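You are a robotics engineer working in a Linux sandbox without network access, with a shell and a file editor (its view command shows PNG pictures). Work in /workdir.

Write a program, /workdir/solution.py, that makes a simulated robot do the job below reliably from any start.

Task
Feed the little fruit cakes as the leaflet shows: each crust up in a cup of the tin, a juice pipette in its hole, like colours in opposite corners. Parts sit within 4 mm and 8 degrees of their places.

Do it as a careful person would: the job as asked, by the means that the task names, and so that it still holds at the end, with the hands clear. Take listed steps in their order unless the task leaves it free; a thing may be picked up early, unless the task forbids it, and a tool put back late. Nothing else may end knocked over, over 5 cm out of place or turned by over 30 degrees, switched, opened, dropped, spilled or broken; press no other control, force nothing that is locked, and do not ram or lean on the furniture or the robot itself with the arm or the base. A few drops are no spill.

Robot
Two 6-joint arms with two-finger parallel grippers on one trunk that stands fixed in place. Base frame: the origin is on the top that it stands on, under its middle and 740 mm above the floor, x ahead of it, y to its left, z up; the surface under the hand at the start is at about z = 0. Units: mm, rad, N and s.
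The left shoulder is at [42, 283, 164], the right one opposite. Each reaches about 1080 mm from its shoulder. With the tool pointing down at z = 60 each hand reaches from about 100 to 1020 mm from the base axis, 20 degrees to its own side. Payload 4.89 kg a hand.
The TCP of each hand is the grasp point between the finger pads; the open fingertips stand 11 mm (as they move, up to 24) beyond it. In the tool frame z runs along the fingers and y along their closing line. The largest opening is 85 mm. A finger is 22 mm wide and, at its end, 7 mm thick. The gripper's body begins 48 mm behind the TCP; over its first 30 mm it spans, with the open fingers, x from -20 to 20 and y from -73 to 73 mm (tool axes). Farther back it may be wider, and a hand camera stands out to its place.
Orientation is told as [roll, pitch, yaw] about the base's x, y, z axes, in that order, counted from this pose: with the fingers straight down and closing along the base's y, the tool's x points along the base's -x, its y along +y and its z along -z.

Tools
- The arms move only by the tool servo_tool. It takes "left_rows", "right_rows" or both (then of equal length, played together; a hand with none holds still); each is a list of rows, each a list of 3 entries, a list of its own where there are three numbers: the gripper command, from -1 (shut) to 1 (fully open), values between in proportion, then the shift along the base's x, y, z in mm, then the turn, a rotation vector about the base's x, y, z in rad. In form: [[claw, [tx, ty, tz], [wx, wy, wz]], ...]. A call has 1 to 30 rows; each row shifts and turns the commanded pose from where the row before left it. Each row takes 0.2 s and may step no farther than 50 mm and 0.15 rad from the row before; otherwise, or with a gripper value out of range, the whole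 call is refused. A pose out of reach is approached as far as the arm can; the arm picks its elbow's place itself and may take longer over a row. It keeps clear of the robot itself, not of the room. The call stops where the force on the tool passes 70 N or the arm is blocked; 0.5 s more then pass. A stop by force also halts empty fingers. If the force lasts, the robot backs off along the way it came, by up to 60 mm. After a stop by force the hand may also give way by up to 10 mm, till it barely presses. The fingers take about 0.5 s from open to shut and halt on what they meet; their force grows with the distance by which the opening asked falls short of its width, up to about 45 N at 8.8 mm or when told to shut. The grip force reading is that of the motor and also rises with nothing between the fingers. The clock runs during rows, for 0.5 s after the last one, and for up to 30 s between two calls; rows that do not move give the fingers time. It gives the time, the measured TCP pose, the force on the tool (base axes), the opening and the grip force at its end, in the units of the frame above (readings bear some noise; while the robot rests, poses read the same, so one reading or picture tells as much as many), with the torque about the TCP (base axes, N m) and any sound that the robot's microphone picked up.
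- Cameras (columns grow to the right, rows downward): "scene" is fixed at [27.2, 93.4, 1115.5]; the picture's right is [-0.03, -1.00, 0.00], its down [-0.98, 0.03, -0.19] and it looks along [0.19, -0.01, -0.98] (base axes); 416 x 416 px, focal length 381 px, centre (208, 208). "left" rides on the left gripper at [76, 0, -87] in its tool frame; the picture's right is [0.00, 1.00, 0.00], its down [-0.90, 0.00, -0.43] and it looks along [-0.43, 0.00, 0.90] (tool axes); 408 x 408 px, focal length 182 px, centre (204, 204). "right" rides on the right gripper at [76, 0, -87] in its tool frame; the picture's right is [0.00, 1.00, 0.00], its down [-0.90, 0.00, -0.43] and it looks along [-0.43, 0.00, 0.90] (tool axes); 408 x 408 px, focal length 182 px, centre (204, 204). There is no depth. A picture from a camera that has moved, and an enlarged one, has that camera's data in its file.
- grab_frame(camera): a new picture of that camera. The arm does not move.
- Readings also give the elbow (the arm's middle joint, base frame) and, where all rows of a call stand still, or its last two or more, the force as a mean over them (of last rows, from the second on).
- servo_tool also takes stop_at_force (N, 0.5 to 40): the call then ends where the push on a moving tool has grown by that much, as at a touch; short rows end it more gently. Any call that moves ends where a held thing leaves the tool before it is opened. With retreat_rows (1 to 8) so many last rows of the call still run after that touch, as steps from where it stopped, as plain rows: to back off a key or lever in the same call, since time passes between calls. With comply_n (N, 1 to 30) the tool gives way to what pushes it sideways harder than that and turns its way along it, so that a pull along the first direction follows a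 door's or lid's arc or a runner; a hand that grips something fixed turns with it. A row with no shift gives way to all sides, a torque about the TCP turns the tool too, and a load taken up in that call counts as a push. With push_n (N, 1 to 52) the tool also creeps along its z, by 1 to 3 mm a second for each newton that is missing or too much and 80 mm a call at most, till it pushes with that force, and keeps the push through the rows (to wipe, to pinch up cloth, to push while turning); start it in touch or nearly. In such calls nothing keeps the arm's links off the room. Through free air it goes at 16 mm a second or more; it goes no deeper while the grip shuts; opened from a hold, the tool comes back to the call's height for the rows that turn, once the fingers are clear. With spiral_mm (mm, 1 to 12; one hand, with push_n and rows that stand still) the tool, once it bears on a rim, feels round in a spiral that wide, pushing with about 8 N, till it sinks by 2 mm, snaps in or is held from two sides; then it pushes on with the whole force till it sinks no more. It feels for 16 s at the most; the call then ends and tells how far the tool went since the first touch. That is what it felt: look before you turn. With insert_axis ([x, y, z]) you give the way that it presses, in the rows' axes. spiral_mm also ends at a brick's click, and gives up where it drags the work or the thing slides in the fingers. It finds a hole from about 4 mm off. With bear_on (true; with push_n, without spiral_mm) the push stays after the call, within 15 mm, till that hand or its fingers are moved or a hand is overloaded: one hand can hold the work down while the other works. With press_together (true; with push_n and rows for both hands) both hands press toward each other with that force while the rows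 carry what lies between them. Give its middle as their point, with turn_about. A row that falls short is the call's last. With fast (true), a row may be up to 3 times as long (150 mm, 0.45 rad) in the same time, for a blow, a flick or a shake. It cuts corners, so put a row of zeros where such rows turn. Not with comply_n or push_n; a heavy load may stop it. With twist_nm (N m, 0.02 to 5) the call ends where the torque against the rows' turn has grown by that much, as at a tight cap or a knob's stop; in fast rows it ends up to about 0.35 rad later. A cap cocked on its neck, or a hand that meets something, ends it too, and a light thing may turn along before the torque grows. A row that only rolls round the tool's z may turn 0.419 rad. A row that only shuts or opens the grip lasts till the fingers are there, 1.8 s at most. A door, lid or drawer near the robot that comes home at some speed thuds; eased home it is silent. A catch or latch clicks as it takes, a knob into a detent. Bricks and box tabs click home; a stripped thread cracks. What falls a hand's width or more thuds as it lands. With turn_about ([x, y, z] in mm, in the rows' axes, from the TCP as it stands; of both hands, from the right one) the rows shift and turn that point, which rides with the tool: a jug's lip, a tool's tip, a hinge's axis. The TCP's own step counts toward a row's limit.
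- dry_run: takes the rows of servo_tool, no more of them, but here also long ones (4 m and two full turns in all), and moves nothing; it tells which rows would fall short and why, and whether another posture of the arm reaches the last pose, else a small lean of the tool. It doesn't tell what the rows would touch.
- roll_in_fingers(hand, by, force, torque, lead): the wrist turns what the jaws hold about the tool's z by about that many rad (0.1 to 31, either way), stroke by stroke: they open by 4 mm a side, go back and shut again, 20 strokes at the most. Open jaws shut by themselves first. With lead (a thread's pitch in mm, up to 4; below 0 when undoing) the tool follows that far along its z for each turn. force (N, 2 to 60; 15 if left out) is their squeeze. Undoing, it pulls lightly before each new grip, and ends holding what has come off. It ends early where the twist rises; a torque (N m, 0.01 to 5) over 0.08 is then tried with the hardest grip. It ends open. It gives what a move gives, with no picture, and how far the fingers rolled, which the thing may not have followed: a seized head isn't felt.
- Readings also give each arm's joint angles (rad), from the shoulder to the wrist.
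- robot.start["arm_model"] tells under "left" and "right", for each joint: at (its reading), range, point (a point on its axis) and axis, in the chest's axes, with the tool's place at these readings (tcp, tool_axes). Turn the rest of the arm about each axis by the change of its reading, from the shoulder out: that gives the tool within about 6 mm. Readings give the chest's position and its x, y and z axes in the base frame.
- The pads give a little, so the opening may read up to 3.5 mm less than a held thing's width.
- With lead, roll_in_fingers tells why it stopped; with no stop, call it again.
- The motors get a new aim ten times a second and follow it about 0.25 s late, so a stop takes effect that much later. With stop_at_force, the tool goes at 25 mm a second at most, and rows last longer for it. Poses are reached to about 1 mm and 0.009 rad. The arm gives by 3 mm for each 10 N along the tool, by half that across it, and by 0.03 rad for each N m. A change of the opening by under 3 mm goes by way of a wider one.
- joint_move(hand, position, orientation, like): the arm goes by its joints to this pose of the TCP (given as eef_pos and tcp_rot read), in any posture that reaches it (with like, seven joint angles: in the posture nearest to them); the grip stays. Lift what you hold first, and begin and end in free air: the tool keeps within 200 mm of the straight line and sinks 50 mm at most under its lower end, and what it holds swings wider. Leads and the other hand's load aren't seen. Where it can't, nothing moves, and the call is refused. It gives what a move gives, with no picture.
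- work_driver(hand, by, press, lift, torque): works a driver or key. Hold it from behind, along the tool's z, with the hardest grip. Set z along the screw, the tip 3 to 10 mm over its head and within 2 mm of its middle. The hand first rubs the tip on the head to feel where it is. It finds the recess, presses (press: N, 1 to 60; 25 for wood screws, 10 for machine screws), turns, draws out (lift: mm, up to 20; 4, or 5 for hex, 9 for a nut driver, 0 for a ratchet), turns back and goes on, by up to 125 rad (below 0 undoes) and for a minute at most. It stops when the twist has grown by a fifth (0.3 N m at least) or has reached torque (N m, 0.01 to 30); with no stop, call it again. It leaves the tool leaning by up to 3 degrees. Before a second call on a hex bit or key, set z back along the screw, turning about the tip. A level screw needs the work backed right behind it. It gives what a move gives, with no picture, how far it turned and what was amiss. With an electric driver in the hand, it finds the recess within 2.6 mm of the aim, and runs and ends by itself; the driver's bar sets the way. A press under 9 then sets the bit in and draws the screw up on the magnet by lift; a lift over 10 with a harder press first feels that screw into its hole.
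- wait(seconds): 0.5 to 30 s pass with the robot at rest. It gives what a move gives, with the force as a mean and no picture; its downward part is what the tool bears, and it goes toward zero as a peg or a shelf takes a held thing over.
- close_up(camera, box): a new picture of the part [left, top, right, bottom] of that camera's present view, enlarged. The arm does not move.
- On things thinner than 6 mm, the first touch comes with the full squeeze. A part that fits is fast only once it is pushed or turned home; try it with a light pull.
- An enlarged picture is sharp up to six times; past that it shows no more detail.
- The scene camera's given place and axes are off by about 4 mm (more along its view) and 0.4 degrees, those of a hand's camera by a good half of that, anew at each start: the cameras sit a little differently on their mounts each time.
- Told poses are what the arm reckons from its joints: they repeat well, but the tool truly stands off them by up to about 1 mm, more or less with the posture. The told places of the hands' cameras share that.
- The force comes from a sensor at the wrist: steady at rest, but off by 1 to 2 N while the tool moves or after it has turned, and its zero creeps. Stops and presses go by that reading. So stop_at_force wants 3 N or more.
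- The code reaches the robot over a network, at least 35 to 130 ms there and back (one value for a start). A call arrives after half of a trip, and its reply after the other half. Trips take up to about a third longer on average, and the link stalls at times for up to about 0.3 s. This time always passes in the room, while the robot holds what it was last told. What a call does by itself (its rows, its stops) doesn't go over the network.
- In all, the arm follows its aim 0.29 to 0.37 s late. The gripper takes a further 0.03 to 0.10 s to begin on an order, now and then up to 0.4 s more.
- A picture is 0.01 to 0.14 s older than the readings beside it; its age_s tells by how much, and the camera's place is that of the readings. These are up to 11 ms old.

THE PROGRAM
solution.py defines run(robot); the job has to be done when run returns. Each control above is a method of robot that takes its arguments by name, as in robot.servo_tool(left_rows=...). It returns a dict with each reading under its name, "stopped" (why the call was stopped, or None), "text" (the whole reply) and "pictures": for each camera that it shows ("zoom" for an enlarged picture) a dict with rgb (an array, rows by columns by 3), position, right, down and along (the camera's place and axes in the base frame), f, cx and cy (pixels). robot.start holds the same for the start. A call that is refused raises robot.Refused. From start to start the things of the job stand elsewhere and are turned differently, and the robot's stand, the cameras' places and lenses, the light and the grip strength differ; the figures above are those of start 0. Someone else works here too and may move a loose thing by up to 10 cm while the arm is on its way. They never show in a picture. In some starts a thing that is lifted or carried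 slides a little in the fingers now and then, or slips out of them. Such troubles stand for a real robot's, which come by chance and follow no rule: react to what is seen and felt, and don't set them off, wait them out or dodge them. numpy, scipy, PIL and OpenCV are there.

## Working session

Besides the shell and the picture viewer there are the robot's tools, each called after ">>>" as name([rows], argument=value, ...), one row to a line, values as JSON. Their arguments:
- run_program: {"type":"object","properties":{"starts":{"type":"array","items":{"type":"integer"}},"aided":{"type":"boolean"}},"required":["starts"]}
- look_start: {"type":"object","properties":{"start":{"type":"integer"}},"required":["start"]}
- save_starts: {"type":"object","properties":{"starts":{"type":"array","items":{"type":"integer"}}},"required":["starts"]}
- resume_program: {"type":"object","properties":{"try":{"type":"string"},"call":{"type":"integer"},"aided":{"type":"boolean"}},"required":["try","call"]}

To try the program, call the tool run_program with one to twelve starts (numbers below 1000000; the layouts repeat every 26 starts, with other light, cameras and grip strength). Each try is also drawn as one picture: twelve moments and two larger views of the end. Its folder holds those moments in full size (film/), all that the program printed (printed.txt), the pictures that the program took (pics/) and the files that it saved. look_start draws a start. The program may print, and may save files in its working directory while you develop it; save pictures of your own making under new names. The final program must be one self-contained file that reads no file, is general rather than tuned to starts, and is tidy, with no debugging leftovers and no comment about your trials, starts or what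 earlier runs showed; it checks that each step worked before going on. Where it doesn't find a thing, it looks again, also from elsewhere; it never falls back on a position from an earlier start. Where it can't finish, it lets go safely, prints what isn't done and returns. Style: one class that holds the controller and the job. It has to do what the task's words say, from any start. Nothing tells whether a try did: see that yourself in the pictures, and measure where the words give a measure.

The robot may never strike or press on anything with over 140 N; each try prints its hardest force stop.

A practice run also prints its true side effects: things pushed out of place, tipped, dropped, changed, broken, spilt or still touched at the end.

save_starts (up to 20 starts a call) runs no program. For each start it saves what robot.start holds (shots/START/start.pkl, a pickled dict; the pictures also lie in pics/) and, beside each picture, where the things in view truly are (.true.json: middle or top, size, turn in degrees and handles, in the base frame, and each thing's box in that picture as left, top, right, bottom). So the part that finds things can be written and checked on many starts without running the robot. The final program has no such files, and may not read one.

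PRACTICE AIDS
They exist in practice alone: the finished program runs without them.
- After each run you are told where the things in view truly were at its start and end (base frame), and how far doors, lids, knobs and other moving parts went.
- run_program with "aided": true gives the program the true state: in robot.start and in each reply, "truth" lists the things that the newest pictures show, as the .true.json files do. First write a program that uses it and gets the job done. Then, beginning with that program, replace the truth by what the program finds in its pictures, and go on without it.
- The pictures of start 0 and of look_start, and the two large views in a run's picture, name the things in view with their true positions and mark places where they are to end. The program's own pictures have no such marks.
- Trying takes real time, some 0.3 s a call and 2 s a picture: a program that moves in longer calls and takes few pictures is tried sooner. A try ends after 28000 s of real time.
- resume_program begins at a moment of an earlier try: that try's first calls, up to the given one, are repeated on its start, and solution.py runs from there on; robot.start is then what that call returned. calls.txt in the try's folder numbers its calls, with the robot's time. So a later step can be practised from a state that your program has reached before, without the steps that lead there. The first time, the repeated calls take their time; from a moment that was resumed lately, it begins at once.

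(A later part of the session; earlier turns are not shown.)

View /workdir/runs/041_start78007/film.png

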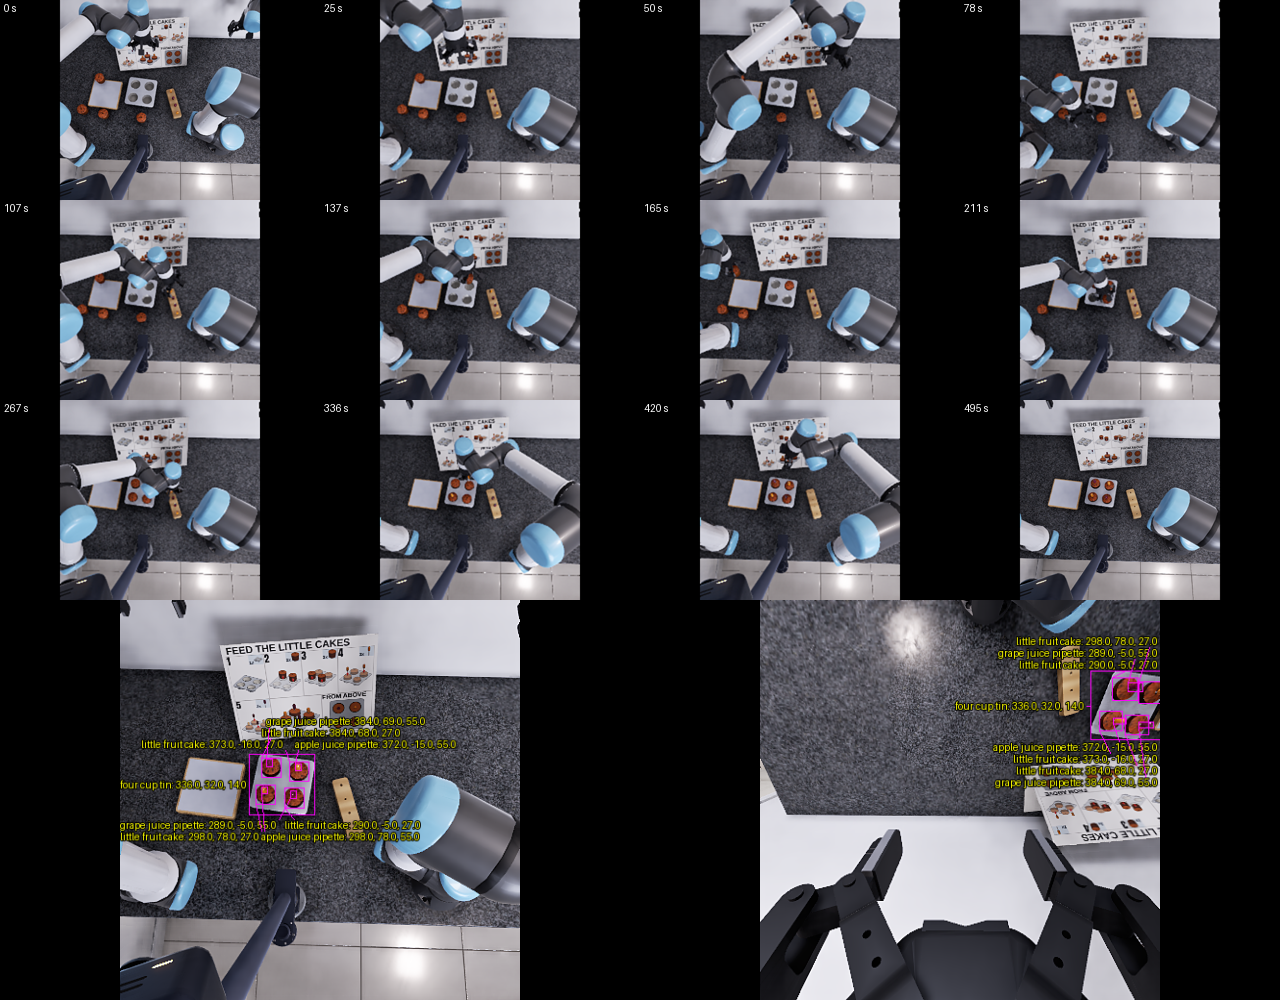

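```bash
cd /workdir; sed -n 420,830p solution.py
```

```text
    # ------------------------------------------------------------------ cameras

    def shoot(self, camera, box=None):
        """A new picture, or an enlarged part of it, with the robot's shape at that moment."""
        if box is None:
            picture = self.robot.grab_frame(camera=camera)["pictures"][camera]
        else:
            picture = self.robot.close_up(camera=camera, box=[int(edge) for edge in box])["pictures"]["zoom"]
        told_axes = Rotation.from_matrix(np.column_stack([picture[k] for k in ("right", "down", "along")]))
        shot = Record(camera=camera, rgb=np.ascontiguousarray(picture["rgb"]), f=picture["f"], masks={},
                      middle=np.array([picture["cx"], picture["cy"]]) - 0.5,
                      told=(np.array(picture["position"], float), told_axes.as_matrix()),
                      robot=np.vstack([self.trunk_balls] + [self.standing_balls(hand) for hand in HANDS]))
        return self.mounted(shot, self.mount.get(camera, np.zeros(6)))

    def mounted(self, shot, mount):
        """Sets where the picture was taken from: the told place, corrected by the mount's error."""
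        position, axes = shot.told
        shot.position, shot.axes = position + axes @ mount[:3], axes @ self.turn(mount[3:])
        return shot

    @staticmethod
    def project(shot, points):
        local = (points - shot.position) @ shot.axes
        return shot.middle + shot.f * local[..., :2] / np.maximum(local[..., 2:], 1.0)

    def rays(self, shot, pixels):
        flat = (np.asarray(pixels, float) - shot.middle) / shot.f
        return self.unit(flat @ shot.axes[:, :2].T + shot.axes[:, 2])

    def on_level(self, shot, pixels, height):
        rays = self.rays(shot, pixels)
        return shot.position + rays * (height - shot.position[2]) / np.minimum(rays[..., 2:], -1e-3)

    @staticmethod
    def behind(eye, points, balls, margin):
        """Which points the balls hide from the eye."""
        offsets, centres = points - eye, balls[:, :3] - eye
        lengths = np.linalg.norm(offsets, axis=-1, keepdims=True)
        along = offsets / lengths @ centres.T
        nearest = np.clip(along, 0, lengths)
        squared = (centres ** 2).sum(axis=1) - 2 * nearest * along + nearest ** 2
        return ((squared < (balls[:, 3] + margin) ** 2) & (along > 20)).any(axis=-1)

    @staticmethod
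    def behind_box(eye, points, box, margin):
        """Which points a box hides from the eye."""
        start, way = (eye - box.centre) @ box.axes, (points - eye) @ box.axes + 1e-9
        shares = np.stack([(side * (box.half + margin) - start) / way for side in (-1, 1)])
        return np.maximum(shares.min(axis=0).max(axis=-1), 0) < np.minimum(shares.max(axis=0).min(axis=-1), 1)

    def in_view(self, shot, points, margin=4.0):
        pixels = self.project(shot, points)
        inside = ((pixels > 1) & (pixels < np.array(shot.rgb.shape[1::-1]) - 2)).all(axis=-1)
        if "leaflet" in self.boxes:
            inside &= ~self.behind_box(shot.position, points, self.boxes["leaflet"], 3.0)
        return inside & ~self.behind(shot.position, points, shot.robot, margin)

    def sample(self, shot, image, points):
        """Values of an image of this shot at a two-dimensional array of points."""
        pixels = self.project(shot, points).astype(np.float32)
        return cv2.remap(image, pixels[..., 0], pixels[..., 1], cv2.INTER_LINEAR, borderMode=cv2.BORDER_REPLICATE)

    @staticmethod
    def grid(low, high, step, height):
        x, y = np.meshgrid(np.arange(low[0], high[0], step), np.arange(low[1], high[1], step), indexing="ij")
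        return np.stack([x, y, np.full(x.shape, float(height))], axis=-1)

    def grid_in_view(self, shot, grid):
        """Which points of a grid near the table top the shot shows."""
        key = ("in view", "leaflet" in self.boxes)
        if key not in shot.masks:
            rows, columns = shot.rgb.shape[:2]
            pixels = np.stack(np.meshgrid(np.arange(2, columns, 4), np.arange(2, rows, 4)), axis=-1)
            seen = self.in_view(shot, self.on_level(shot, pixels, 20)).astype(np.uint8)
            seen[[0, -1]] = seen[:, [0, -1]] = 0
            shot.masks[key] = cv2.resize(seen, (columns, rows), interpolation=cv2.INTER_NEAREST)
        return self.sample(shot, shot.masks[key], grid) > 0

    def camera_now(self, hand):
        position, rotation = self.pose(hand)
        picture = self.robot.start["pictures"][hand]
        view = Record(told=(position + rotation @ CAMERA_PLACE, rotation @ CAMERA_AXES), f=picture["f"],
                      middle=np.array([picture["cx"], picture["cy"]]), size=picture["rgb"].shape[0])
        return self.mounted(view, self.mount[hand])

    def zoom(self, hand, point, radius):
        """An enlarged picture of a ball of space, from where the hand is."""
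        view = self.camera_now(hand)
        corners = self.project(view, point + radius * np.vstack([view.axes.T, -view.axes.T]))
        side = int(np.clip(np.ptp(corners, axis=0).max(), view.size / 6, view.size))
        corner = np.clip(np.round(self.project(view, point) - side / 2), 0, view.size - side)
        return self.shoot(hand, [*corner, *(corner + side)] if side < 0.9 * view.size else None)

    def effort(self, hand, joints):
        return np.linalg.norm((joints - self.joints(hand)) * JOINT_WEIGHT, axis=-1)

    def sight_is_free(self, hand, joints, eye, point, radius, ignore):
        """Whether nothing known would stand between the eye and a ball of space."""
        line = self.unit(point - eye)
        across = np.linalg.svd(line[None])[2][1:]
        targets = point - radius * line + radius * np.vstack([across, -across, np.zeros(3)])
        balls = [self.standing_balls(hand, joints), self.standing_balls(OTHER[hand]), self.trunk_balls]
        if self.behind(eye, targets, np.vstack(balls), 5.0).any():
            return False
        points = np.linspace(0.75 * targets + 0.25 * targets[-1], eye, 40).reshape(-1, 3)
        return (all(self.box_distance(box, points).min() > -3 for box in self.boxes.values())
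                and all(self.part_distance(part, points).min() > -3 for part in self.parts if part is not ignore))

    def look_at(self, hand, point, radius, earlier=(), distance=210.0, ignore=None):
        """Takes the camera to a slanting view of a point, unlike the earlier ones; returns the picture or None."""
        leans = [(0, 0), (-0.4, 0), (0.4, 0), (0, -0.45), (0, 0.45)]
        rotations = np.array([self.tool_axes(yaw, *lean) for yaw in np.radians(range(0, 360, 30)) for lean in leans])
        sights = self.unit([[-0.3, 0, 1], [0.0, 0, 1], [-0.2, 0.45, 1], [-0.2, -0.45, 1]])
        sights = np.vstack([sights * distance, sights * distance * 1.5])
        sights, rotations = np.tile(sights, (len(rotations), 1)), np.repeat(rotations, len(sights), axis=0)
        eyes = point - np.einsum("nij,nj->ni", rotations, sights)
        joints = self.inverse(hand, eyes - rotations @ CAMERA_PLACE, rotations)
        towards = self.unit(eyes - point)
        cost = (self.effort(hand, joints) + 900 * np.abs(np.arccos(np.minimum(towards[:, 2], 1)) - 0.6)
                + 2 * np.linalg.norm(sights, axis=1))
        for shot in earlier:
            cost += 1500 * np.maximum(0.85 - np.linalg.norm(towards - self.unit(shot.position - point), axis=1), 0)
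        cost[self.slack(hand, joints, self.width[hand], self.held[hand], floor=TRAVEL_FLOOR) < 12] = np.inf
        choices = (index for index in np.argsort(cost)[:np.isfinite(cost).sum()]
                   if self.sight_is_free(hand, joints[index], eyes[index], point, 0.6 * radius, ignore))
        for index in itertools.islice(choices, 3):
            if self.travel(hand, joints[index]):
                return self.zoom(hand, point, radius)
        return None

    def table_matches(self, first, second, grid):
        """Pixels of two shots that show the same specks of the table top."""
        patch, search, flat, usable = 12, 12, [], True
        for shot in (first, second):
            grey = cv2.cvtColor(shot.rgb, cv2.COLOR_RGB2GRAY).astype(np.float32)
            grey = np.log(self.sample(shot, grey, grid) + 15)
            flat.append(cv2.GaussianBlur(grey, (0, 0), 1.0) - cv2.GaussianBlur(grey, (0, 0), 4))
            table = cv2.blur(self.sample(shot, self.mask(shot, "table"), grid), (7, 7))
            usable = usable & self.grid_in_view(shot, grid) & (table > 0.35)
        usable = ndimage.minimum_filter(usable, 2 * patch + 9)
        pairs, wide = [], patch + search
        for i, j in itertools.product(*(range(wide, size - wide, patch) for size in grid.shape[:2])):
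            if not usable[i, j]:
                continue
            match = cv2.matchTemplate(flat[1][i - wide:i + wide + 1, j - wide:j + wide + 1],
                                      flat[0][i - patch:i + patch + 1, j - patch:j + patch + 1], cv2.TM_CCOEFF_NORMED)
            a, b = np.unravel_index(match.argmax(), match.shape)
            if match[a, b] > 0.65:
                shift = np.append(self.peaks(np.stack([match[:, b], match[a]])) - search, 0)
                moved = grid[i, j] + shift * (grid[1, 0, 0] - grid[0, 0, 0])
                pairs.append([self.project(first, grid[i, j]), self.project(second, moved)])
        return np.reshape(pairs, (-1, 2, 2))

    @staticmethod
    def peaks(rows):
        """Where each row has its maximum, to a fraction of a step."""
        index = np.clip(rows.argmax(axis=1), 1, rows.shape[1] - 2)
        before, at, after = (rows[np.arange(len(rows)), index + step] for step in (-1, 0, 1))
        return index + np.clip((after - before) / (2 * np.maximum(2 * at - before - after, 1e-9)), -1, 1)

    def fit_mount(self, hand, shots, spot):
        """Finds how the hand's camera sits on its mount, so that all shots agree about the table top."""
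        grid = self.grid(spot[:2] - 270, spot[:2] + 270, 1.5, 0)

        def disagreement(mount):
            apart = [self.on_level(self.mounted(first, mount), pixels[:, 0], 0)
                     - self.on_level(self.mounted(second, mount), pixels[:, 1], 0) for first, second, pixels in pairs]
            return np.append(np.vstack(apart)[:, :2], mount * [0.1, 0.1, 0.1, 50, 50, 50])

        for _ in range(2):
            pairs = [(a, b, self.table_matches(a, b, grid)) for a, b in itertools.combinations(shots, 2)]
            fit = least_squares(disagreement, self.mount[hand], loss="soft_l1", f_scale=0.3, x_scale="jac")
            self.mount[hand] = fit.x
            for shot in shots:
                self.mounted(shot, fit.x)
        return (np.abs(fit.fun) < 1).sum() > 100

    # ---------------------------------------------------------- finding things

    def mask(self, shot, name):
        """How much each pixel looks like a material, from 0 to 1."""
        if shot.camera not in self.white:
            pixels = shot.rgb.reshape(-1, 3).astype(np.float32)
            pixels = pixels[np.ptp(pixels, axis=1) < 0.35 * pixels.max(axis=1)]
            brightness = pixels.mean(axis=1)
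            self.white[shot.camera] = np.median(pixels[brightness > 0.6 * np.percentile(brightness, 97)], axis=0)
        if name not in shot.masks:
            blur = 0.6 if shot.f < 400 else 1.0
            balanced = (cv2.GaussianBlur(shot.rgb.astype(np.float32), (0, 0), blur) + 2) / self.white[shot.camera]
            hue, saturation, value = cv2.split(cv2.cvtColor(balanced, cv2.COLOR_RGB2HSV))
            channels = ((hue + 180) % 360 - 180, saturation, value)
            shot.masks[name] = np.minimum.reduce([np.interp(channel, limits, (0, 1, 1, 0)) for channel, limits
                                                  in zip(channels, COLOURS[name]) if limits]).astype(np.float32)
        return shot.masks[name]

    def evidence(self, shots, names, grid):
        """For each material, the share of the shots that show it at each point of a grid."""
        seen = [self.grid_in_view(shot, grid) for shot in shots]
        count = np.maximum(np.sum(seen, axis=0), 1)
        return [(sum(view * self.sample(shot, self.mask(shot, name), grid) for shot, view in zip(shots, seen))
                 / count).astype(np.float32) for name in names]

    @staticmethod
    def best_match(grid, terms, yaws, reach, allowed=True):
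        """Place, yaw and score where weighted regions (weight, map, test in the thing's own axes) match best."""
        step = grid[1, 0, 0] - grid[0, 0, 0]
        x, y = np.mgrid[-(reach // step):reach // step + 1, -(reach // step):reach // step + 1] * step
        best = (None, 0.0, -np.inf)
        for yaw in yaws:
            u, v = np.cos(yaw) * x + np.sin(yaw) * y, np.cos(yaw) * y - np.sin(yaw) * x
            score = 0.0
            for weight, values, region in terms:
                kernel = region(u, v).astype(np.float32)
                score = score + weight * cv2.filter2D(values, -1, kernel / kernel.sum(), borderType=cv2.BORDER_CONSTANT)
            score = score * allowed
            if score.max() > best[2]:
                best = (grid[np.unravel_index(score.argmax(), score.shape)], yaw, score.max())
        return best

    def find_walls(self, shots):
        """The walls stand where the dark, speckled table top ends, ahead and to the left."""
        for shot in shots:
            grey = np.log(cv2.cvtColor(shot.rgb, cv2.COLOR_RGB2GRAY).astype(np.float32) + 10)
            specks = cv2.blur(np.abs(cv2.GaussianBlur(grey, (0, 0), 0.8) - cv2.GaussianBlur(grey, (0, 0), 2)), (5, 5))
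            dark, upper = self.mask(shot, "table"), slice(len(grey) // 2)
            shot.masks["speckled"] = dark * (specks > 0.45 * np.median(specks[upper][dark[upper] > 0.5]))
        grid = self.grid((50, -450), (900, 950), 4.0, 0)
        top = ndimage.binary_opening(cv2.blur(self.evidence(shots, ["speckled"], grid)[0], (3, 3)) > 0.6, iterations=2)
        ahead, left = grid[top.sum(axis=1) > 35, 0, 0], grid[0, top.sum(axis=0) > 45, 1]
        if len(ahead) and len(left):
            self.walls = Record(back=ahead.max(), left=left.max())

    def find_leaflet(self, shots):
        """Finds the leaflet by its white lower edge on the dark table."""
        known = self.boxes.pop("leaflet", None)
        grid = self.grid((200, -500), (self.walls.back, self.walls.left), 4.0, 0)
        white, = self.evidence(shots, ["white"], grid)
        half = LEAFLET_WIDTH / 2
        foot, yaw, score = self.best_match(grid, [
            (1.0, white, lambda u, v: (u > 0) & (u < 16) & (np.abs(v) < half)),
            (-0.8, white, lambda u, v: (u < 0) & (u > -16) & (np.abs(v) < half)),
            (0.2, white, lambda u, v: (u > 0) & (u < 16) & (np.abs(np.abs(v) - half + 12) < 12)),
            (-0.2, white, lambda u, v: (u > 0) & (u < 16) & (np.abs(np.abs(v) - half - 12) < 12))],
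            np.radians(np.arange(-40, 40, 1.0)), half + 30)
        if score > 0.45:
            axes = self.turn(yaw * UP) @ self.turn([0, -LEAFLET_SLOPE, 0])
            known = Record(centre=foot + axes[:, 0] * LEAFLET_HEIGHT / 2, axes=axes, margin=7.0,
                           half=np.array([LEAFLET_HEIGHT / 2 + 3, half + 6, 3.0]))
        if known is None:
            raise RuntimeError("the leaflet was not found")
        self.boxes["leaflet"] = known
        self.boxes.pop("unseen", None)

    def find_box(self, name, shots):
        """Finds the tin, the board or the rack; tells whether it did."""
        length, width, height = BOX_SIZE[name]
        grid = self.grid((-100, -520), (self.walls.back, self.walls.left), 4.0, height)
        white, wood = self.evidence(shots, ["white", "wood"], grid)

        def band(low, high):
            return lambda u, v: np.abs(np.maximum(np.abs(u) - length / 2, np.abs(v) - width / 2)
                                       - (low + high) / 2) < (high - low) / 2

        def from_cup(u, v):
            return np.hypot(np.abs(u) - CUP_OFFSET, np.abs(v) - CUP_OFFSET)

        terms = {"tin": [(1.0, white, lambda u, v: band(-90, -2)(u, v) & (from_cup(u, v) > 32)),
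                         (-0.8, white, lambda u, v: from_cup(u, v) < 25), (-0.4, white, band(2, 12))],
                 "board": [(0.6, white, band(-90, -8)), (0.8, wood, band(-7, 0)), (-0.5, white, band(0, 12))],
                 "rack": [(1.2, wood, band(-30, 0)), (-0.5, wood, band(0, 12))]}[name]
        yaws = np.radians(np.arange(-45, 45 if length == width else 135, 3.0))
        top, yaw, score = self.best_match(grid, terms, yaws, 140)
        half = np.array(BOX_SIZE[name]) / 2
        box = Record(centre=top - half[2] * UP, axes=self.turn(yaw * UP), half=half, margin=0.5)
        if score < 0.4 or self.fit_box(box, shots, "white" if name == "tin" else "light") < 0.25:
            return False
        self.boxes[name] = box
        return True

    def find_part(self, kind, shots, mistaken):
        """The rough place of the body of a part not yet listed: where the most shots show its colour; or None."""
        radius, heights, needed = (30.0, (25, 45), 0.3) if kind == "cake" else (7.0, (8, 22, 36, 55, 73), 0.17)
        for shot in shots:
            shot.masks["new"] = self.mask(shot, kind).copy()
            rows, columns = np.indices(shot.rgb.shape[:2])
            for part in self.parts + mistaken:
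                column, row = self.project(shot, self.body(part))
                depth = (part.centre - shot.position) @ shot.axes[:, 2]
                size = shot.f * (SIZE[part.kind][0] + 15) / max(depth, 50)
                shot.masks["new"][np.hypot(columns - column, rows - row) < size] *= 0.45 * (part.kind != kind)
        grids = [self.grid(TABLE_CORNER, (self.walls.back, self.walls.left), 3.0, height) for height in heights]
        disc = (np.hypot(*np.mgrid[-10:11, -10:11]) * 3.0 <= radius).astype(np.float32)
        scores = np.array([cv2.filter2D(self.evidence(shots, ["new"], grid)[0], -1, disc / disc.sum())
                           for grid in grids])
        level, i, j = np.unravel_index(scores.argmax(), scores.shape)
        return grids[level][i, j] if scores.max() > needed else None

    @staticmethod
    def body(part):
        """The middle of a part's coloured body: the whole of a cake, the bulb of a pipette."""
        return part.centre + BODY_HEIGHT[part.kind] * part.axis

    @staticmethod
    def part_at(kind, body, axis, exact=False):
        return Record(kind=kind, centre=body - BODY_HEIGHT[kind] * axis, axis=axis, exact=exact)

    # ------------------------------------------------------------ exact fitting

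    def edge_offsets(self, shot, name, points, normals, reach):
        """How far (mm) the edge of a material lies outside each outline point; NaN where none shows."""
        scale = shot.f / ((points - shot.position) @ shot.axes[:, 2])
        step = max(reach / 12, 0.4 / np.median(scale))
        spread = np.arange(-18, 19) * step * scale[:, None]
        pixels = (self.project(shot, points)[:, None] + spread[..., None] * normals[:, None]).astype(np.float32)
        values = cv2.remap(self.mask(shot, name), pixels[..., 0], pixels[..., 1], cv2.INTER_LINEAR,
                           borderMode=cv2.BORDER_REPLICATE)
        drop = ndimage.correlate1d(values, [1 / 6] * 6 + [0] + [-1 / 6] * 6, axis=1)[:, 6:-6]
        strength = drop * (1 - 0.3 * np.linspace(-1, 1, drop.shape[1]) ** 2)
        if reach <= FINE_REACH:
            colours = cv2.remap(shot.rgb, pixels[..., 0], pixels[..., 1], cv2.INTER_LINEAR).astype(np.float32)
            slope = np.linalg.norm(ndimage.gaussian_filter1d(colours, 2.0, axis=1, order=1), axis=2)[:, 6:-6]
            strength = slope * np.clip(3 * drop / np.maximum(drop.max(axis=1, keepdims=True), 0.01), 0, 1)
        return np.where(drop.max(axis=1) > 0.35, (self.peaks(strength) - 12) * step, np.nan)

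    def edge_equations(self, shot, name, points, normals, reach, centre):
        """Rows that tie a small shift and turn of the points about the centre to the measured edge offsets."""
        if len(points) == 0:
            return np.zeros((0, 7))
        local = (points - shot.position) @ shot.axes
        pull = np.column_stack([normals, -(normals * local[:, :2]).sum(axis=1) / local[:, 2]]) @ shot.axes.T
        return np.column_stack([pull, np.cross(points - centre, pull),
                                self.edge_offsets(shot, name, points, normals, reach)])

    @staticmethod
    def solve_edges(equations, reach, sigma, drift):
        """The robust shift and turn for edge equations, held softly to where the fit began."""
        equations = equations[~np.isnan(equations[:, 6])]
        matrix, offsets, change = equations[:, :6], equations[:, 6], np.zeros(6)
        stiffness = (max(reach / 3, 1.0) / np.asarray(sigma)) ** 2
        for _ in range(5):
            weighted = matrix.T / (1 + ((offsets - matrix @ change) / (reach / 4)) ** 2)
            change = np.linalg.solve(weighted @ matrix + np.diag(stiffness), weighted @ offsets - stiffness * drift)
        return change

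    def fit_box(self, box, shots, name):
        """Lays the upper edge of a box on the shots; returns the share of its edge that agrees."""
        signs = np.array([[1, 0], [0, 1], [-1, 0], [0, -1]])
        outward = np.repeat(np.column_stack([signs, np.zeros(4)]), 20, axis=0)
        local = (outward + np.cross(UP, outward) * np.tile(np.linspace(-0.8, 0.8, 20), 4)[:, None] + UP) * box.half
        cakes = np.array([[*part.centre, 36.0] for part in self.parts if part.kind == "cake"]).reshape(-1, 4)
        for reach in (9.0, 5.0, 3.0):
            points, equations = box.centre + local @ box.axes.T, []
            along = np.cross(UP, outward) @ box.axes.T
            for shot in shots:
                normals = self.unit(self.project(shot, points + along) - self.project(shot, points)) @ [[0, 1], [-1, 0]]
                seen = self.in_view(shot, points) & ~self.behind(shot.position, points, cakes, 0.0)
                equations.append(self.edge_equations(shot, name, points[seen], normals[seen], reach, box.centre))
            equations = np.vstack(equations)
            change = self.solve_edges(equations, reach, [10, 10, 1e-4, 1e-6, 1e-6, 0.1], 0.0)
            box.centre, box.axes = box.centre + change[:3], self.turn(change[3:]) @ box.axes
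        return (np.abs(equations[:, 6]) < 1.5).sum() / max(len(equations), 30)

    def outline(self, shot, part, rings):
        """Points on the outline of a convex piece of a part, and their outward normals in the picture."""
        across = np.linalg.svd(part.axis[None])[2][1:]
        angles = np.linspace(0, 2 * np.pi, 48, endpoint=False)
        circle = np.column_stack([np.cos(angles), np.sin(angles)]) @ across
        points = np.vstack([part.centre + height * part.axis + radius * circle for height, radius in rings])
        pixels = self.project(shot, points)
        order = cv2.convexHull(pixels.astype(np.float32), returnPoints=False)[:, 0]
        order = np.append(order, order[0])
        sides = np.diff(pixels[order], axis=0)
        walked = np.append(0, np.cumsum(np.linalg.norm(sides, axis=1)))
        stops = np.linspace(0, walked[-1], 72, endpoint=False)
        spaced = np.column_stack([np.interp(stops, walked, column) for column in points[order].T])
        normals = self.unit(sides[np.searchsorted(walked, stops, side="right") - 1]) @ [[0, -1], [1, 0]]
        return spaced, normals

    def part_equations(self, shot, part, reach):
        """Edge equations for the outline of a part's body, as far as nothing known hides it."""
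        body = self.body(part)
        points, normals = self.outline(shot, part, BODY[part.kind])
        others = np.reshape([[*self.body(other), SIZE[other.kind][0]] for other in self.parts if other.exact
                             and np.linalg.norm(self.body(other) - body) > 1.5 * SIZE[part.kind][0]], (-1, 4))
        seen = self.in_view(shot, points, 2.0) & ~self.behind(shot.position, points, others, 0.0)
        for box in self.boxes.values():
            if self.box_distance(box, part.centre) < 60:
                seen &= ~self.behind_box(shot.position, points, box, -1.0)
        near_cake = any(other.kind == "cake" and self.part_distance(other, body) < 45 for other in self.parts)
        colour = "grape with sheen" if part.kind == "grape" and not near_cake else part.kind
        return self.edge_equations(shot, colour, points[seen], normals[seen], reach, body)

    def load_equations(self, shot, part, reach):
        """Edge equations for a held part. A bulb mirrors the black gripper, so of a pipette the stem's ends count."""
        if part.kind == "cake":
            return self.edge_equations(shot, "cake", *self.outline(shot, part, CAKE), reach, part.centre)
        if "stem" not in shot.masks:
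            blue = cv2.GaussianBlur(shot.rgb[..., 2].astype(np.float32), (0, 0), 1.0)
            line = part.centre - np.arange(10, 40)[:, None, None] * part.axis
            level = np.percentile(self.sample(shot, blue, line), 75)
            shot.masks["stem"] = self.mask(shot, "pale") * np.clip(2.5 * blue / np.float32(level + 1) - 0.75, 0, 1)
        root = self.project(shot, part.centre)
        tipward = self.unit(self.project(shot, part.centre - part.axis) - root)
        points, normals = self.outline(shot, part, STEM_TIP)
        tip = np.resize(np.flatnonzero(normals @ tipward > 0), 36)
        rim, outward = self.outline(shot, part, BULB[:2])
        aside = np.abs((self.project(shot, rim) - root) @ [tipward[1], -tipward[0]]) + 1e3 * (outward @ tipward < 0)
        neck = np.resize(np.argsort(aside)[:3], 30)
        return self.edge_equations(shot, "stem", np.vstack([points[tip], rim[neck]]),
```

>>> run_program(starts=[78012,78013,78014,78015,78016,78017,78018,78019,78020,78021,78022,78023])

```text
start 78012: the program ran to its end; ended at 520 s after 322 calls; force stops 0; side effects: none; picture: runs/042_start78012/film.png
truly, at the start (base frame, mm): four cup tin middle [322.0, 171.0, 14.0], turned 168.0 degrees; little fruit cake middle [381.0, 379.0, 43.0], turned -97.0 degrees; little fruit cake middle [290.0, 352.0, 43.0], turned 28.0 degrees; apple juice pipette middle [412.0, 17.0, 37.0], turned -77.0 degrees; little fruit cake middle [451.0, 508.0, 26.0], turned 114.0 degrees; grape juice pipette middle [369.0, 6.0, 37.0], turned -77.0 degrees; cake feeding leaflet middle [575.0, 272.0, 133.0], turned -96.0 degrees; cooling board middle [305.0, 398.0, 9.0], turned -85.0 degrees; pipette rack middle [348.0, 1.0, 15.0], turned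 -77.0 degrees
truly, at the end (base frame, mm): four cup tin middle [322.0, 171.0, 14.0], turned 168.0 degrees; little fruit cake middle [373.0, 203.0, 27.0], turned -127.0 degrees; apple juice pipette middle [289.0, 222.0, 55.0], turned -46.0 degrees; little fruit cake middle [272.0, 138.0, 27.0], turned -42.0 degrees; grape juice pipette middle [273.0, 139.0, 55.0], turned -62.0 degrees; little fruit cake middle [355.0, 121.0, 27.0], turned -32.0 degrees; apple juice pipette middle [355.0, 121.0, 55.0], turned -77.0 degrees; little fruit cake middle [289.0, 221.0, 27.0], turned -87.0 degrees; grape juice pipette middle [373.0, 203.0, 55.0], turned -47.0 degrees
Looking again: the cake has moved.
Done: four cakes in the tin, each with its pipette.

start 78013: the program ran to its end; ended at 373 s after 254 calls; force stops 0; side effects: none; picture: runs/042_start78013/film.png
truly, at the start (base frame, mm): four cup tin middle [153.0, 93.0, 14.0], turned -87.0 degrees; little fruit cake middle [346.0, 155.0, 25.0], turned 77.0 degrees; apple juice pipette middle [247.0, -101.0, 37.0], turned -78.0 degrees; little fruit cake middle [287.0, 261.0, 43.0], turned 82.0 degrees; grape juice pipette middle [290.0, -91.0, 37.0], turned -78.0 degrees; little fruit cake middle [290.0, 387.0, 43.0], turned 28.0 degrees; apple juice pipette middle [376.0, -71.0, 37.0], turned -78.0 degrees; little fruit cake middle [385.0, 24.0, 25.0], turned -47.0 degrees; grape juice pipette middle [333.0, -82.0, 37.0], turned -78.0 degrees; cake feeding leaflet middle [583.0, 57.0, 133.0], turned -102.0 degrees; pipette rack middle [313.0, -86.0, 15.0], turned -78.0 degrees
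truly, at the end (base frame, mm): four cup tin middle [153.0, 92.0, 14.0], turned -87.0 degrees; little fruit cake middle [193.0, 137.0, 27.0], turned 62.0 degrees; apple juice pipette middle [110.0, 132.0, 55.0], turned -76.0 degrees; little fruit cake middle [113.0, 48.0, 27.0], turned 37.0 degrees; grape juice pipette middle [193.0, 137.0, 55.0], turned -62.0 degrees; little fruit cake middle [109.0, 131.0, 27.0], turned -32.0 degrees; apple juice pipette middle [197.0, 52.0, 55.0], turned -76.0 degrees; little fruit cake middle [197.0, 52.0, 27.0], turned -62.0 degrees; grape juice pipette middle [114.0, 48.0, 55.0], turned -92.0 degrees
Done: four cakes in the tin, each with its pipette.

start 78014: the program ran to its end; ended at 493 s after 316 calls; force stops 0; side effects: none; picture: runs/042_start78014/film.png
truly, at the start (base frame, mm): four cup tin middle [354.0, 133.0, 14.0], turned -171.0 degrees; little fruit cake middle [222.0, 480.0, 26.0], turned 39.0 degrees; apple juice pipette middle [284.0, -61.0, 37.0], turned -78.0 degrees; little fruit cake middle [154.0, 281.0, 25.0], turned -116.0 degrees; grape juice pipette middle [327.0, -52.0, 37.0], turned -78.0 degrees; little fruit cake middle [204.0, 114.0, 25.0], turned 86.0 degrees; apple juice pipette middle [413.0, -32.0, 37.0], turned -78.0 degrees; little fruit cake middle [210.0, 191.0, 25.0], turned -88.0 degrees; grape juice pipette middle [370.0, -42.0, 37.0], turned -78.0 degrees; cake feeding leaflet middle [606.0, 96.0, 133.0], turned -89.0 degrees; cooling board middle [356.0, 350.0, 9.0], turned -90.0 degrees; pipette rack middle [349.0, -46.0, 15.0], turned -78.0 degrees
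truly, at the end (base frame, mm): four cup tin middle [354.0, 133.0, 14.0], turned -171.0 degrees; little fruit cake middle [307.0, 168.0, 27.0], turned 63.0 degrees; apple juice pipette middle [403.0, 98.0, 55.0], turned -46.0 degrees; little fruit cake middle [318.0, 84.0, 27.0], turned 139.0 degrees; grape juice pipette middle [318.0, 85.0, 55.0], turned -63.0 degrees; little fruit cake middle [403.0, 97.0, 27.0], turned 96.0 degrees; apple juice pipette middle [307.0, 167.0, 55.0], turned -63.0 degrees; little fruit cake middle [390.0, 182.0, 27.0], turned -59.0 degrees; grape juice pipette middle [389.0, 182.0, 55.0], turned -45.0 degrees
Looking again: the cake slipped out of the fingers.
Done: four cakes in the tin, each with its pipette.

start 78015: the program ran to its end; ended at 441 s after 291 calls; force stops 0; side effects: none; picture: runs/042_start78015/film.png
truly, at the start (base frame, mm): four cup tin middle [286.0, 27.0, 14.0], turned -87.0 degrees; little fruit cake middle [309.0, 364.0, 25.0], turned -80.0 degrees; apple juice pipette middle [163.0, -123.0, 37.0], turned -126.0 degrees; little fruit cake middle [110.0, 94.0, 25.0], turned 107.0 degrees; grape juice pipette middle [199.0, -149.0, 37.0], turned -126.0 degrees; little fruit cake middle [117.0, 1.0, 25.0], turned -113.0 degrees; apple juice pipette middle [271.0, -200.0, 37.0], turned -126.0 degrees; little fruit cake middle [374.0, 374.0, 26.0], turned -68.0 degrees; grape juice pipette middle [234.0, -175.0, 37.0], turned -126.0 degrees; cake feeding leaflet middle [519.0, -13.0, 133.0], turned -89.0 degrees; pipette rack middle [218.0, -162.0, 15.0], turned -126.0 degrees; cooling board middle [253.0, 225.0, 9.0], turned -90.0 degrees
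truly, at the end (base frame, mm): four cup tin middle [286.0, 27.0, 14.0], turned -87.0 degrees; little fruit cake middle [245.0, -18.0, 27.0], turned -154.0 degrees; apple juice pipette middle [242.0, 66.0, 55.0], turned -94.0 degrees; little fruit cake middle [325.0, 71.0, 27.0], turned 151.0 degrees; grape juice pipette middle [246.0, -19.0, 55.0], turned -155.0 degrees; little fruit cake middle [331.0, -14.0, 27.0], turned -84.0 degrees; apple juice pipette middle [331.0, -14.0, 55.0], turned -111.0 degrees; little fruit cake middle [242.0, 66.0, 27.0], turned 119.0 degrees; grape juice pipette middle [326.0, 71.0, 55.0], turned -156.0 degrees
Looking again: the cake has moved.
Done: four cakes in the tin, each with its pipette.

start 78016: the program ran to its end; ended at 416 s after 288 calls; force stops 0; side effects: none; picture: runs/042_start78016/film.png
truly, at the start (base frame, mm): four cup tin middle [244.0, 71.0, 14.0], turned 81.0 degrees; little fruit cake middle [421.0, 209.0, 43.0], turned -175.0 degrees; little fruit cake middle [178.0, 211.0, 25.0], turned 178.0 degrees; little fruit cake middle [305.0, 224.0, 43.0], turned -73.0 degrees; apple juice pipette middle [406.0, -131.0, 37.0], turned -114.0 degrees; little fruit cake middle [393.0, 116.0, 25.0], turned -60.0 degrees; cake feeding leaflet middle [593.0, 157.0, 133.0], turned -97.0 degrees; cooling board middle [332.0, 286.0, 9.0], turned -89.0 degrees; pipette rack middle [346.0, -104.0, 15.0], turned -114.0 degrees
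truly, at the end (base frame, mm): four cup tin middle [244.0, 71.0, 14.0], turned 81.0 degrees; little fruit cake middle [196.0, 36.0, 27.0], turned 140.0 degrees; apple juice pipette middle [208.0, 120.0, 55.0], turned -100.0 degrees; little fruit cake middle [209.0, 120.0, 27.0], turned 178.0 degrees; grape juice pipette middle [292.0, 105.0, 55.0], turned -99.0 degrees; little fruit cake middle [292.0, 106.0, 27.0], turned -104.0 degrees; apple juice pipette middle [279.0, 23.0, 55.0], turned -114.0 degrees; little fruit cake middle [279.0, 22.0, 27.0], turned -75.0 degrees; grape juice pipette middle [196.0, 36.0, 55.0], turned -114.0 degrees
Looking again: the cake has moved.
Done: four cakes in the tin, each with its pipette.

start 78017: the program ran to its end; ended at 400 s after 249 calls; force stops 0; side effects: none; picture: runs/042_start78017/film.png
truly, at the start (base frame, mm): four cup tin middle [326.0, 71.0, 14.0], turned 94.0 degrees; little fruit cake middle [251.0, 347.0, 43.0], turned 106.0 degrees; apple juice pipette middle [205.0, -127.0, 37.0], turned -75.0 degrees; little fruit cake middle [243.0, 214.0, 33.0], turned 89.0 degrees; grape juice pipette middle [248.0, -115.0, 37.0], turned -75.0 degrees; little fruit cake middle [389.0, 276.0, 43.0], turned 81.0 degrees; apple juice pipette middle [332.0, -90.0, 37.0], turned -75.0 degrees; little fruit cake middle [366.0, 436.0, 25.0], turned 20.0 degrees; grape juice pipette middle [290.0, -103.0, 37.0], turned -75.0 degrees; cake feeding leaflet middle [594.0, 131.0, 133.0], turned -88.0 degrees; cooling board middle [337.0, 304.0, 9.0], turned -73.0 degrees
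truly, at the end (base frame, mm): four cup tin middle [326.0, 71.0, 14.0], turned 94.0 degrees; little fruit cake middle [286.0, 26.0, 27.0], turned 61.0 degrees; apple juice pipette middle [371.0, 32.0, 55.0], turned -44.0 degrees; little fruit cake middle [370.0, 31.0, 27.0], turned 160.0 degrees; grape juice pipette middle [286.0, 27.0, 55.0], turned -59.0 degrees; little fruit cake middle [365.0, 115.0, 27.0], turned 51.0 degrees; apple juice pipette middle [280.0, 110.0, 55.0], turned -60.0 degrees; little fruit cake middle [281.0, 109.0, 27.0], turned -24.0 degrees; grape juice pipette middle [365.0, 115.0, 55.0], turned -45.0 degrees
Done: four cakes in the tin, each with its pipette.

start 78018: the program ran to its end; ended at 449 s after 284 calls; force stops 0; side effects: none; picture: runs/042_start78018/film.png
truly, at the start (base frame, mm): four cup tin middle [187.0, 76.0, 14.0], turned -79.0 degrees; little fruit cake middle [438.0, 347.0, 26.0], turned 96.0 degrees; apple juice pipette middle [224.0, -123.0, 37.0], turned -71.0 degrees; little fruit cake middle [368.0, 155.0, 25.0], turned 91.0 degrees; grape juice pipette middle [265.0, -109.0, 37.0], turned -71.0 degrees; little fruit cake middle [228.0, 412.0, 25.0], turned 32.0 degrees; apple juice pipette middle [349.0, -79.0, 37.0], turned -71.0 degrees; little fruit cake middle [172.0, 321.0, 25.0], turned 135.0 degrees; grape juice pipette middle [307.0, -95.0, 37.0], turned -71.0 degrees; cake feeding leaflet middle [568.0, 238.0, 133.0], turned -87.0 degrees; cooling board middle [315.0, 285.0, 9.0], turned -90.0 degrees
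truly, at the end (base frame, mm): four cup tin middle [187.0, 76.0, 14.0], turned -79.0 degrees; little fruit cake middle [137.0, 109.0, 27.0], turned 22.0 degrees; apple juice pipette middle [137.0, 109.0, 55.0], turned -53.0 degrees; little fruit cake middle [236.0, 42.0, 27.0], turned 61.0 degrees; grape juice pipette middle [219.0, 124.0, 55.0], turned -56.0 degrees; little fruit cake middle [154.0, 26.0, 27.0], turned 107.0 degrees; apple juice pipette middle [237.0, 42.0, 55.0], turned -71.0 degrees; little fruit cake middle [219.0, 123.0, 27.0], turned -135.0 degrees; grape juice pipette middle [153.0, 26.0, 55.0], turned -70.0 degrees
Done: four cakes in the tin, each with its pipette.

start 78019: the program ran to its end; ended at 466 s after 310 calls; force stops 0; side effects: none; picture: runs/042_start78019/film.png
truly, at the start (base frame, mm): four cup tin middle [265.0, 25.0, 14.0], turned -90.0 degrees; little fruit cake middle [145.0, 212.0, 25.0], turned -57.0 degrees; little fruit cake middle [107.0, 61.0, 25.0], turned -24.0 degrees; little fruit cake middle [347.0, 361.0, 25.0], turned -170.0 degrees; little fruit cake middle [268.0, 164.0, 43.0], turned -128.0 degrees; cake feeding leaflet middle [500.0, 172.0, 133.0], turned -89.0 degrees
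truly, at the end (base frame, mm): four cup tin middle [265.0, 25.0, 14.0], turned -90.0 degrees; little fruit cake middle [223.0, -18.0, 27.0], turned 12.0 degrees; apple juice pipette middle [308.0, -18.0, 55.0], turned -63.0 degrees; little fruit cake middle [308.0, -17.0, 27.0], turned -13.0 degrees; grape juice pipette middle [223.0, -18.0, 55.0], turned -47.0 degrees; little fruit cake middle [223.0, 67.0, 27.0], turned 135.0 degrees; apple juice pipette middle [222.0, 67.0, 55.0], turned -46.0 degrees; little fruit cake middle [307.0, 68.0, 27.0], turned -143.0 degrees; grape juice pipette middle [307.0, 68.0, 55.0], turned -58.0 degrees
Looking again: the cake slipped out of the fingers.
Done: four cakes in the tin, each with its pipette.

start 78020: the program ran to its end; ended at 409 s after 270 calls; force stops 0; side effects: none; picture: runs/042_start78020/film.png
truly, at the start (base frame, mm): four cup tin middle [315.0, 75.0, 14.0], turned -90.0 degrees; little fruit cake middle [357.0, 421.0, 25.0], turned -59.0 degrees; apple juice pipette middle [297.0, -87.0, 37.0], turned -105.0 degrees; little fruit cake middle [365.0, 232.0, 43.0], turned 61.0 degrees; grape juice pipette middle [340.0, -98.0, 37.0], turned -105.0 degrees; apple juice pipette middle [426.0, -119.0, 37.0], turned -105.0 degrees; little fruit cake middle [443.0, 278.0, 26.0], turned -103.0 degrees; grape juice pipette middle [383.0, -109.0, 37.0], turned -105.0 degrees; cake feeding leaflet middle [609.0, 46.0, 133.0], turned -89.0 degrees; cooling board middle [299.0, 272.0, 9.0], turned -86.0 degrees; pipette rack middle [362.0, -103.0, 15.0], turned -105.0 degrees
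truly, at the end (base frame, mm): four cup tin middle [315.0, 75.0, 14.0], turned -90.0 degrees; little fruit cake middle [272.0, 33.0, 27.0], turned -104.0 degrees; apple juice pipette middle [273.0, 117.0, 55.0], turned -90.0 degrees; little fruit cake middle [357.0, 117.0, 27.0], turned 45.0 degrees; grape juice pipette middle [357.0, 117.0, 55.0], turned -91.0 degrees; little fruit cake middle [357.0, 33.0, 27.0], turned -7.0 degrees; apple juice pipette middle [356.0, 34.0, 55.0], turned -105.0 degrees; little fruit cake middle [272.0, 117.0, 27.0], turned 98.0 degrees; grape juice pipette middle [273.0, 33.0, 55.0], turned -105.0 degrees
Done: four cakes in the tin, each with its pipette.

start 78021: the program ran to its end; ended at 402 s after 258 calls; force stops 0; side effects: none; picture: runs/042_start78021/film.png
truly, at the start (base frame, mm): four cup tin middle [300.0, 119.0, 14.0], turned -91.0 degrees; little fruit cake middle [251.0, 396.0, 43.0], turned 35.0 degrees; apple juice pipette middle [250.0, -19.0, 37.0], turned -116.0 degrees; little fruit cake middle [334.0, 349.0, 43.0], turned -110.0 degrees; grape juice pipette middle [290.0, -39.0, 37.0], turned -116.0 degrees; little fruit cake middle [115.0, 101.0, 25.0], turned 151.0 degrees; apple juice pipette middle [369.0, -77.0, 37.0], turned -116.0 degrees; little fruit cake middle [133.0, 262.0, 25.0], turned -58.0 degrees; grape juice pipette middle [329.0, -58.0, 37.0], turned -116.0 degrees; cake feeding leaflet middle [526.0, 133.0, 133.0], turned -86.0 degrees; cooling board middle [279.0, 323.0, 9.0], turned -94.0 degrees; pipette rack middle [310.0, -48.0, 15.0], turned -116.0 degrees
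truly, at the end (base frame, mm): four cup tin middle [300.0, 119.0, 14.0], turned -91.0 degrees; little fruit cake middle [258.0, 161.0, 27.0], turned -111.0 degrees; apple juice pipette middle [258.0, 161.0, 55.0], turned -87.0 degrees; little fruit cake middle [342.0, 160.0, 27.0], turned -140.0 degrees; grape juice pipette middle [342.0, 160.0, 55.0], turned -90.0 degrees; little fruit cake middle [343.0, 76.0, 27.0], turned 166.0 degrees; apple juice pipette middle [342.0, 76.0, 55.0], turned -101.0 degrees; little fruit cake middle [257.0, 78.0, 27.0], turned -133.0 degrees; grape juice pipette middle [256.0, 77.0, 55.0], turned -101.0 degrees
Done: four cakes in the tin, each with its pipette.

start 78022: the program ran to its end; ended at 467 s after 288 calls; force stops 0; side effects: none; picture: runs/042_start78022/film.png
truly, at the start (base frame, mm): four cup tin middle [270.0, 165.0, 14.0], turned -85.0 degrees; apple juice pipette middle [186.0, 7.0, 37.0], turned -101.0 degrees; grape juice pipette middle [230.0, -1.0, 37.0], turned -101.0 degrees; little fruit cake middle [121.0, 215.0, 25.0], turned -98.0 degrees; apple juice pipette middle [317.0, -17.0, 37.0], turned -101.0 degrees; little fruit cake middle [343.0, 464.0, 43.0], turned 54.0 degrees; grape juice pipette middle [273.0, -9.0, 37.0], turned -101.0 degrees; cake feeding leaflet middle [546.0, 205.0, 133.0], turned -88.0 degrees; cooling board middle [286.0, 402.0, 9.0], turned -92.0 degrees
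truly, at the end (base frame, mm): four cup tin middle [270.0, 165.0, 14.0], turned -85.0 degrees; little fruit cake middle [224.0, 202.0, 27.0], turned -39.0 degrees; apple juice pipette middle [225.0, 202.0, 55.0], turned -71.0 degrees; little fruit cake middle [308.0, 210.0, 27.0], turned 127.0 degrees; grape juice pipette middle [231.0, 119.0, 55.0], turned -86.0 degrees; little fruit cake middle [316.0, 126.0, 27.0], turned -143.0 degrees; apple juice pipette middle [315.0, 127.0, 55.0], turned -86.0 degrees; little fruit cake middle [232.0, 119.0, 27.0], turned -37.0 degrees; grape juice pipette middle [307.0, 210.0, 55.0], turned -70.0 degrees
Done: four cakes in the tin, each with its pipette.

start 78023: the program ran to its end; ended at 452 s after 274 calls; force stops 0; side effects: none; picture: runs/042_start78023/film.png
truly, at the start (base frame, mm): four cup tin middle [310.0, 62.0, 14.0], turned -92.0 degrees; little fruit cake middle [171.0, 228.0, 25.0], turned 146.0 degrees; little fruit cake middle [378.0, 231.0, 43.0], turned 23.0 degrees; grape juice pipette middle [318.0, -109.0, 37.0], turned -104.0 degrees; little fruit cake middle [270.0, 456.0, 26.0], turned 22.0 degrees; apple juice pipette middle [404.0, -129.0, 37.0], turned -104.0 degrees; little fruit cake middle [373.0, 395.0, 25.0], turned 101.0 degrees; grape juice pipette middle [361.0, -119.0, 37.0], turned -104.0 degrees; cake feeding leaflet middle [576.0, 20.0, 133.0], turned -94.0 degrees; pipette rack middle [340.0, -114.0, 15.0], turned -104.0 degrees; cooling board middle [331.0, 279.0, 9.0], turned -98.0 degrees
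truly, at the end (base frame, mm): four cup tin middle [310.0, 62.0, 14.0], turned -92.0 degrees; little fruit cake middle [353.0, 102.0, 27.0], turned 85.0 degrees; apple juice pipette middle [270.0, 104.0, 55.0], turned -89.0 degrees; little fruit cake middle [351.0, 18.0, 27.0], turned -7.0 degrees; grape juice pipette middle [352.0, 101.0, 55.0], turned -75.0 degrees; little fruit cake middle [269.0, 104.0, 27.0], turned 83.0 degrees; apple juice pipette middle [352.0, 17.0, 55.0], turned -104.0 degrees; little fruit cake middle [266.0, 20.0, 27.0], turned 41.0 degrees; grape juice pipette middle [266.0, 20.0, 55.0], turned -104.0 degrees
Done: four cakes in the tin, each with its pipette.
```

```bash
cd /workdir; ls runs/041_start78007/pics | tail -8; cat > my/mont24.py <<'E'
import glob, cv2, numpy as np, sys
ims=[]
for d in sorted(glob.glob('/workdir/runs/04[12]_start*')):
    ps=sorted(glob.glob(d+'/pics/*.png'))
    im=cv2.resize(cv2.imread(ps[-1]),(330,330),interpolation=cv2.INTER_AREA)
    cv2.putText(im,d[-5:],(4,16),0,0.55,(0,255,255),2)
    ims.append(im)
for k in range(2):
    s=ims[12*k:12*k+12]
    cv2.imwrite(f'/workdir/my/end{k}.png',np.vstack([np.hstack(s[i:i+4]) for i in range(0,12,4)]))
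E
python my/mont24.py; tail -12 my/t21.out
```

```text
347_zoom.json
347_zoom.png
349_zoom.json
349_zoom.png
351_zoom.json
351_zoom.png
353_zoom.json
353_zoom.png
   019_start42 ['cake miss0 false1']
== red 47 min scores [0.86 0.7  0.73 0.97] min fit [0.62 0.49 0.42]
   019_start42 ['cake miss0 false1']
== green 47 min scores [0.85 0.69 0.73 0.97] min fit [0.63 0.5  0.42]
   019_start42 ['cake miss0 false1']
== noise 47 min scores [0.86 0.69 0.71 0.97] min fit [0.64 0.5  0.42]
   019_start42 ['cake miss0 false1']
== blur 47 min scores [0.87 0.68 0.7  0.96] min fit [0.59 0.43 0.37]
   019_start42 ['cake miss0 false1']
== crush 47 min scores [0.85 0.71 0.74 0.98] min fit [0.68 0.48 0.43]
   019_start42 ['cake miss0 false1']
   021_start30 ['walls-20-56']
```

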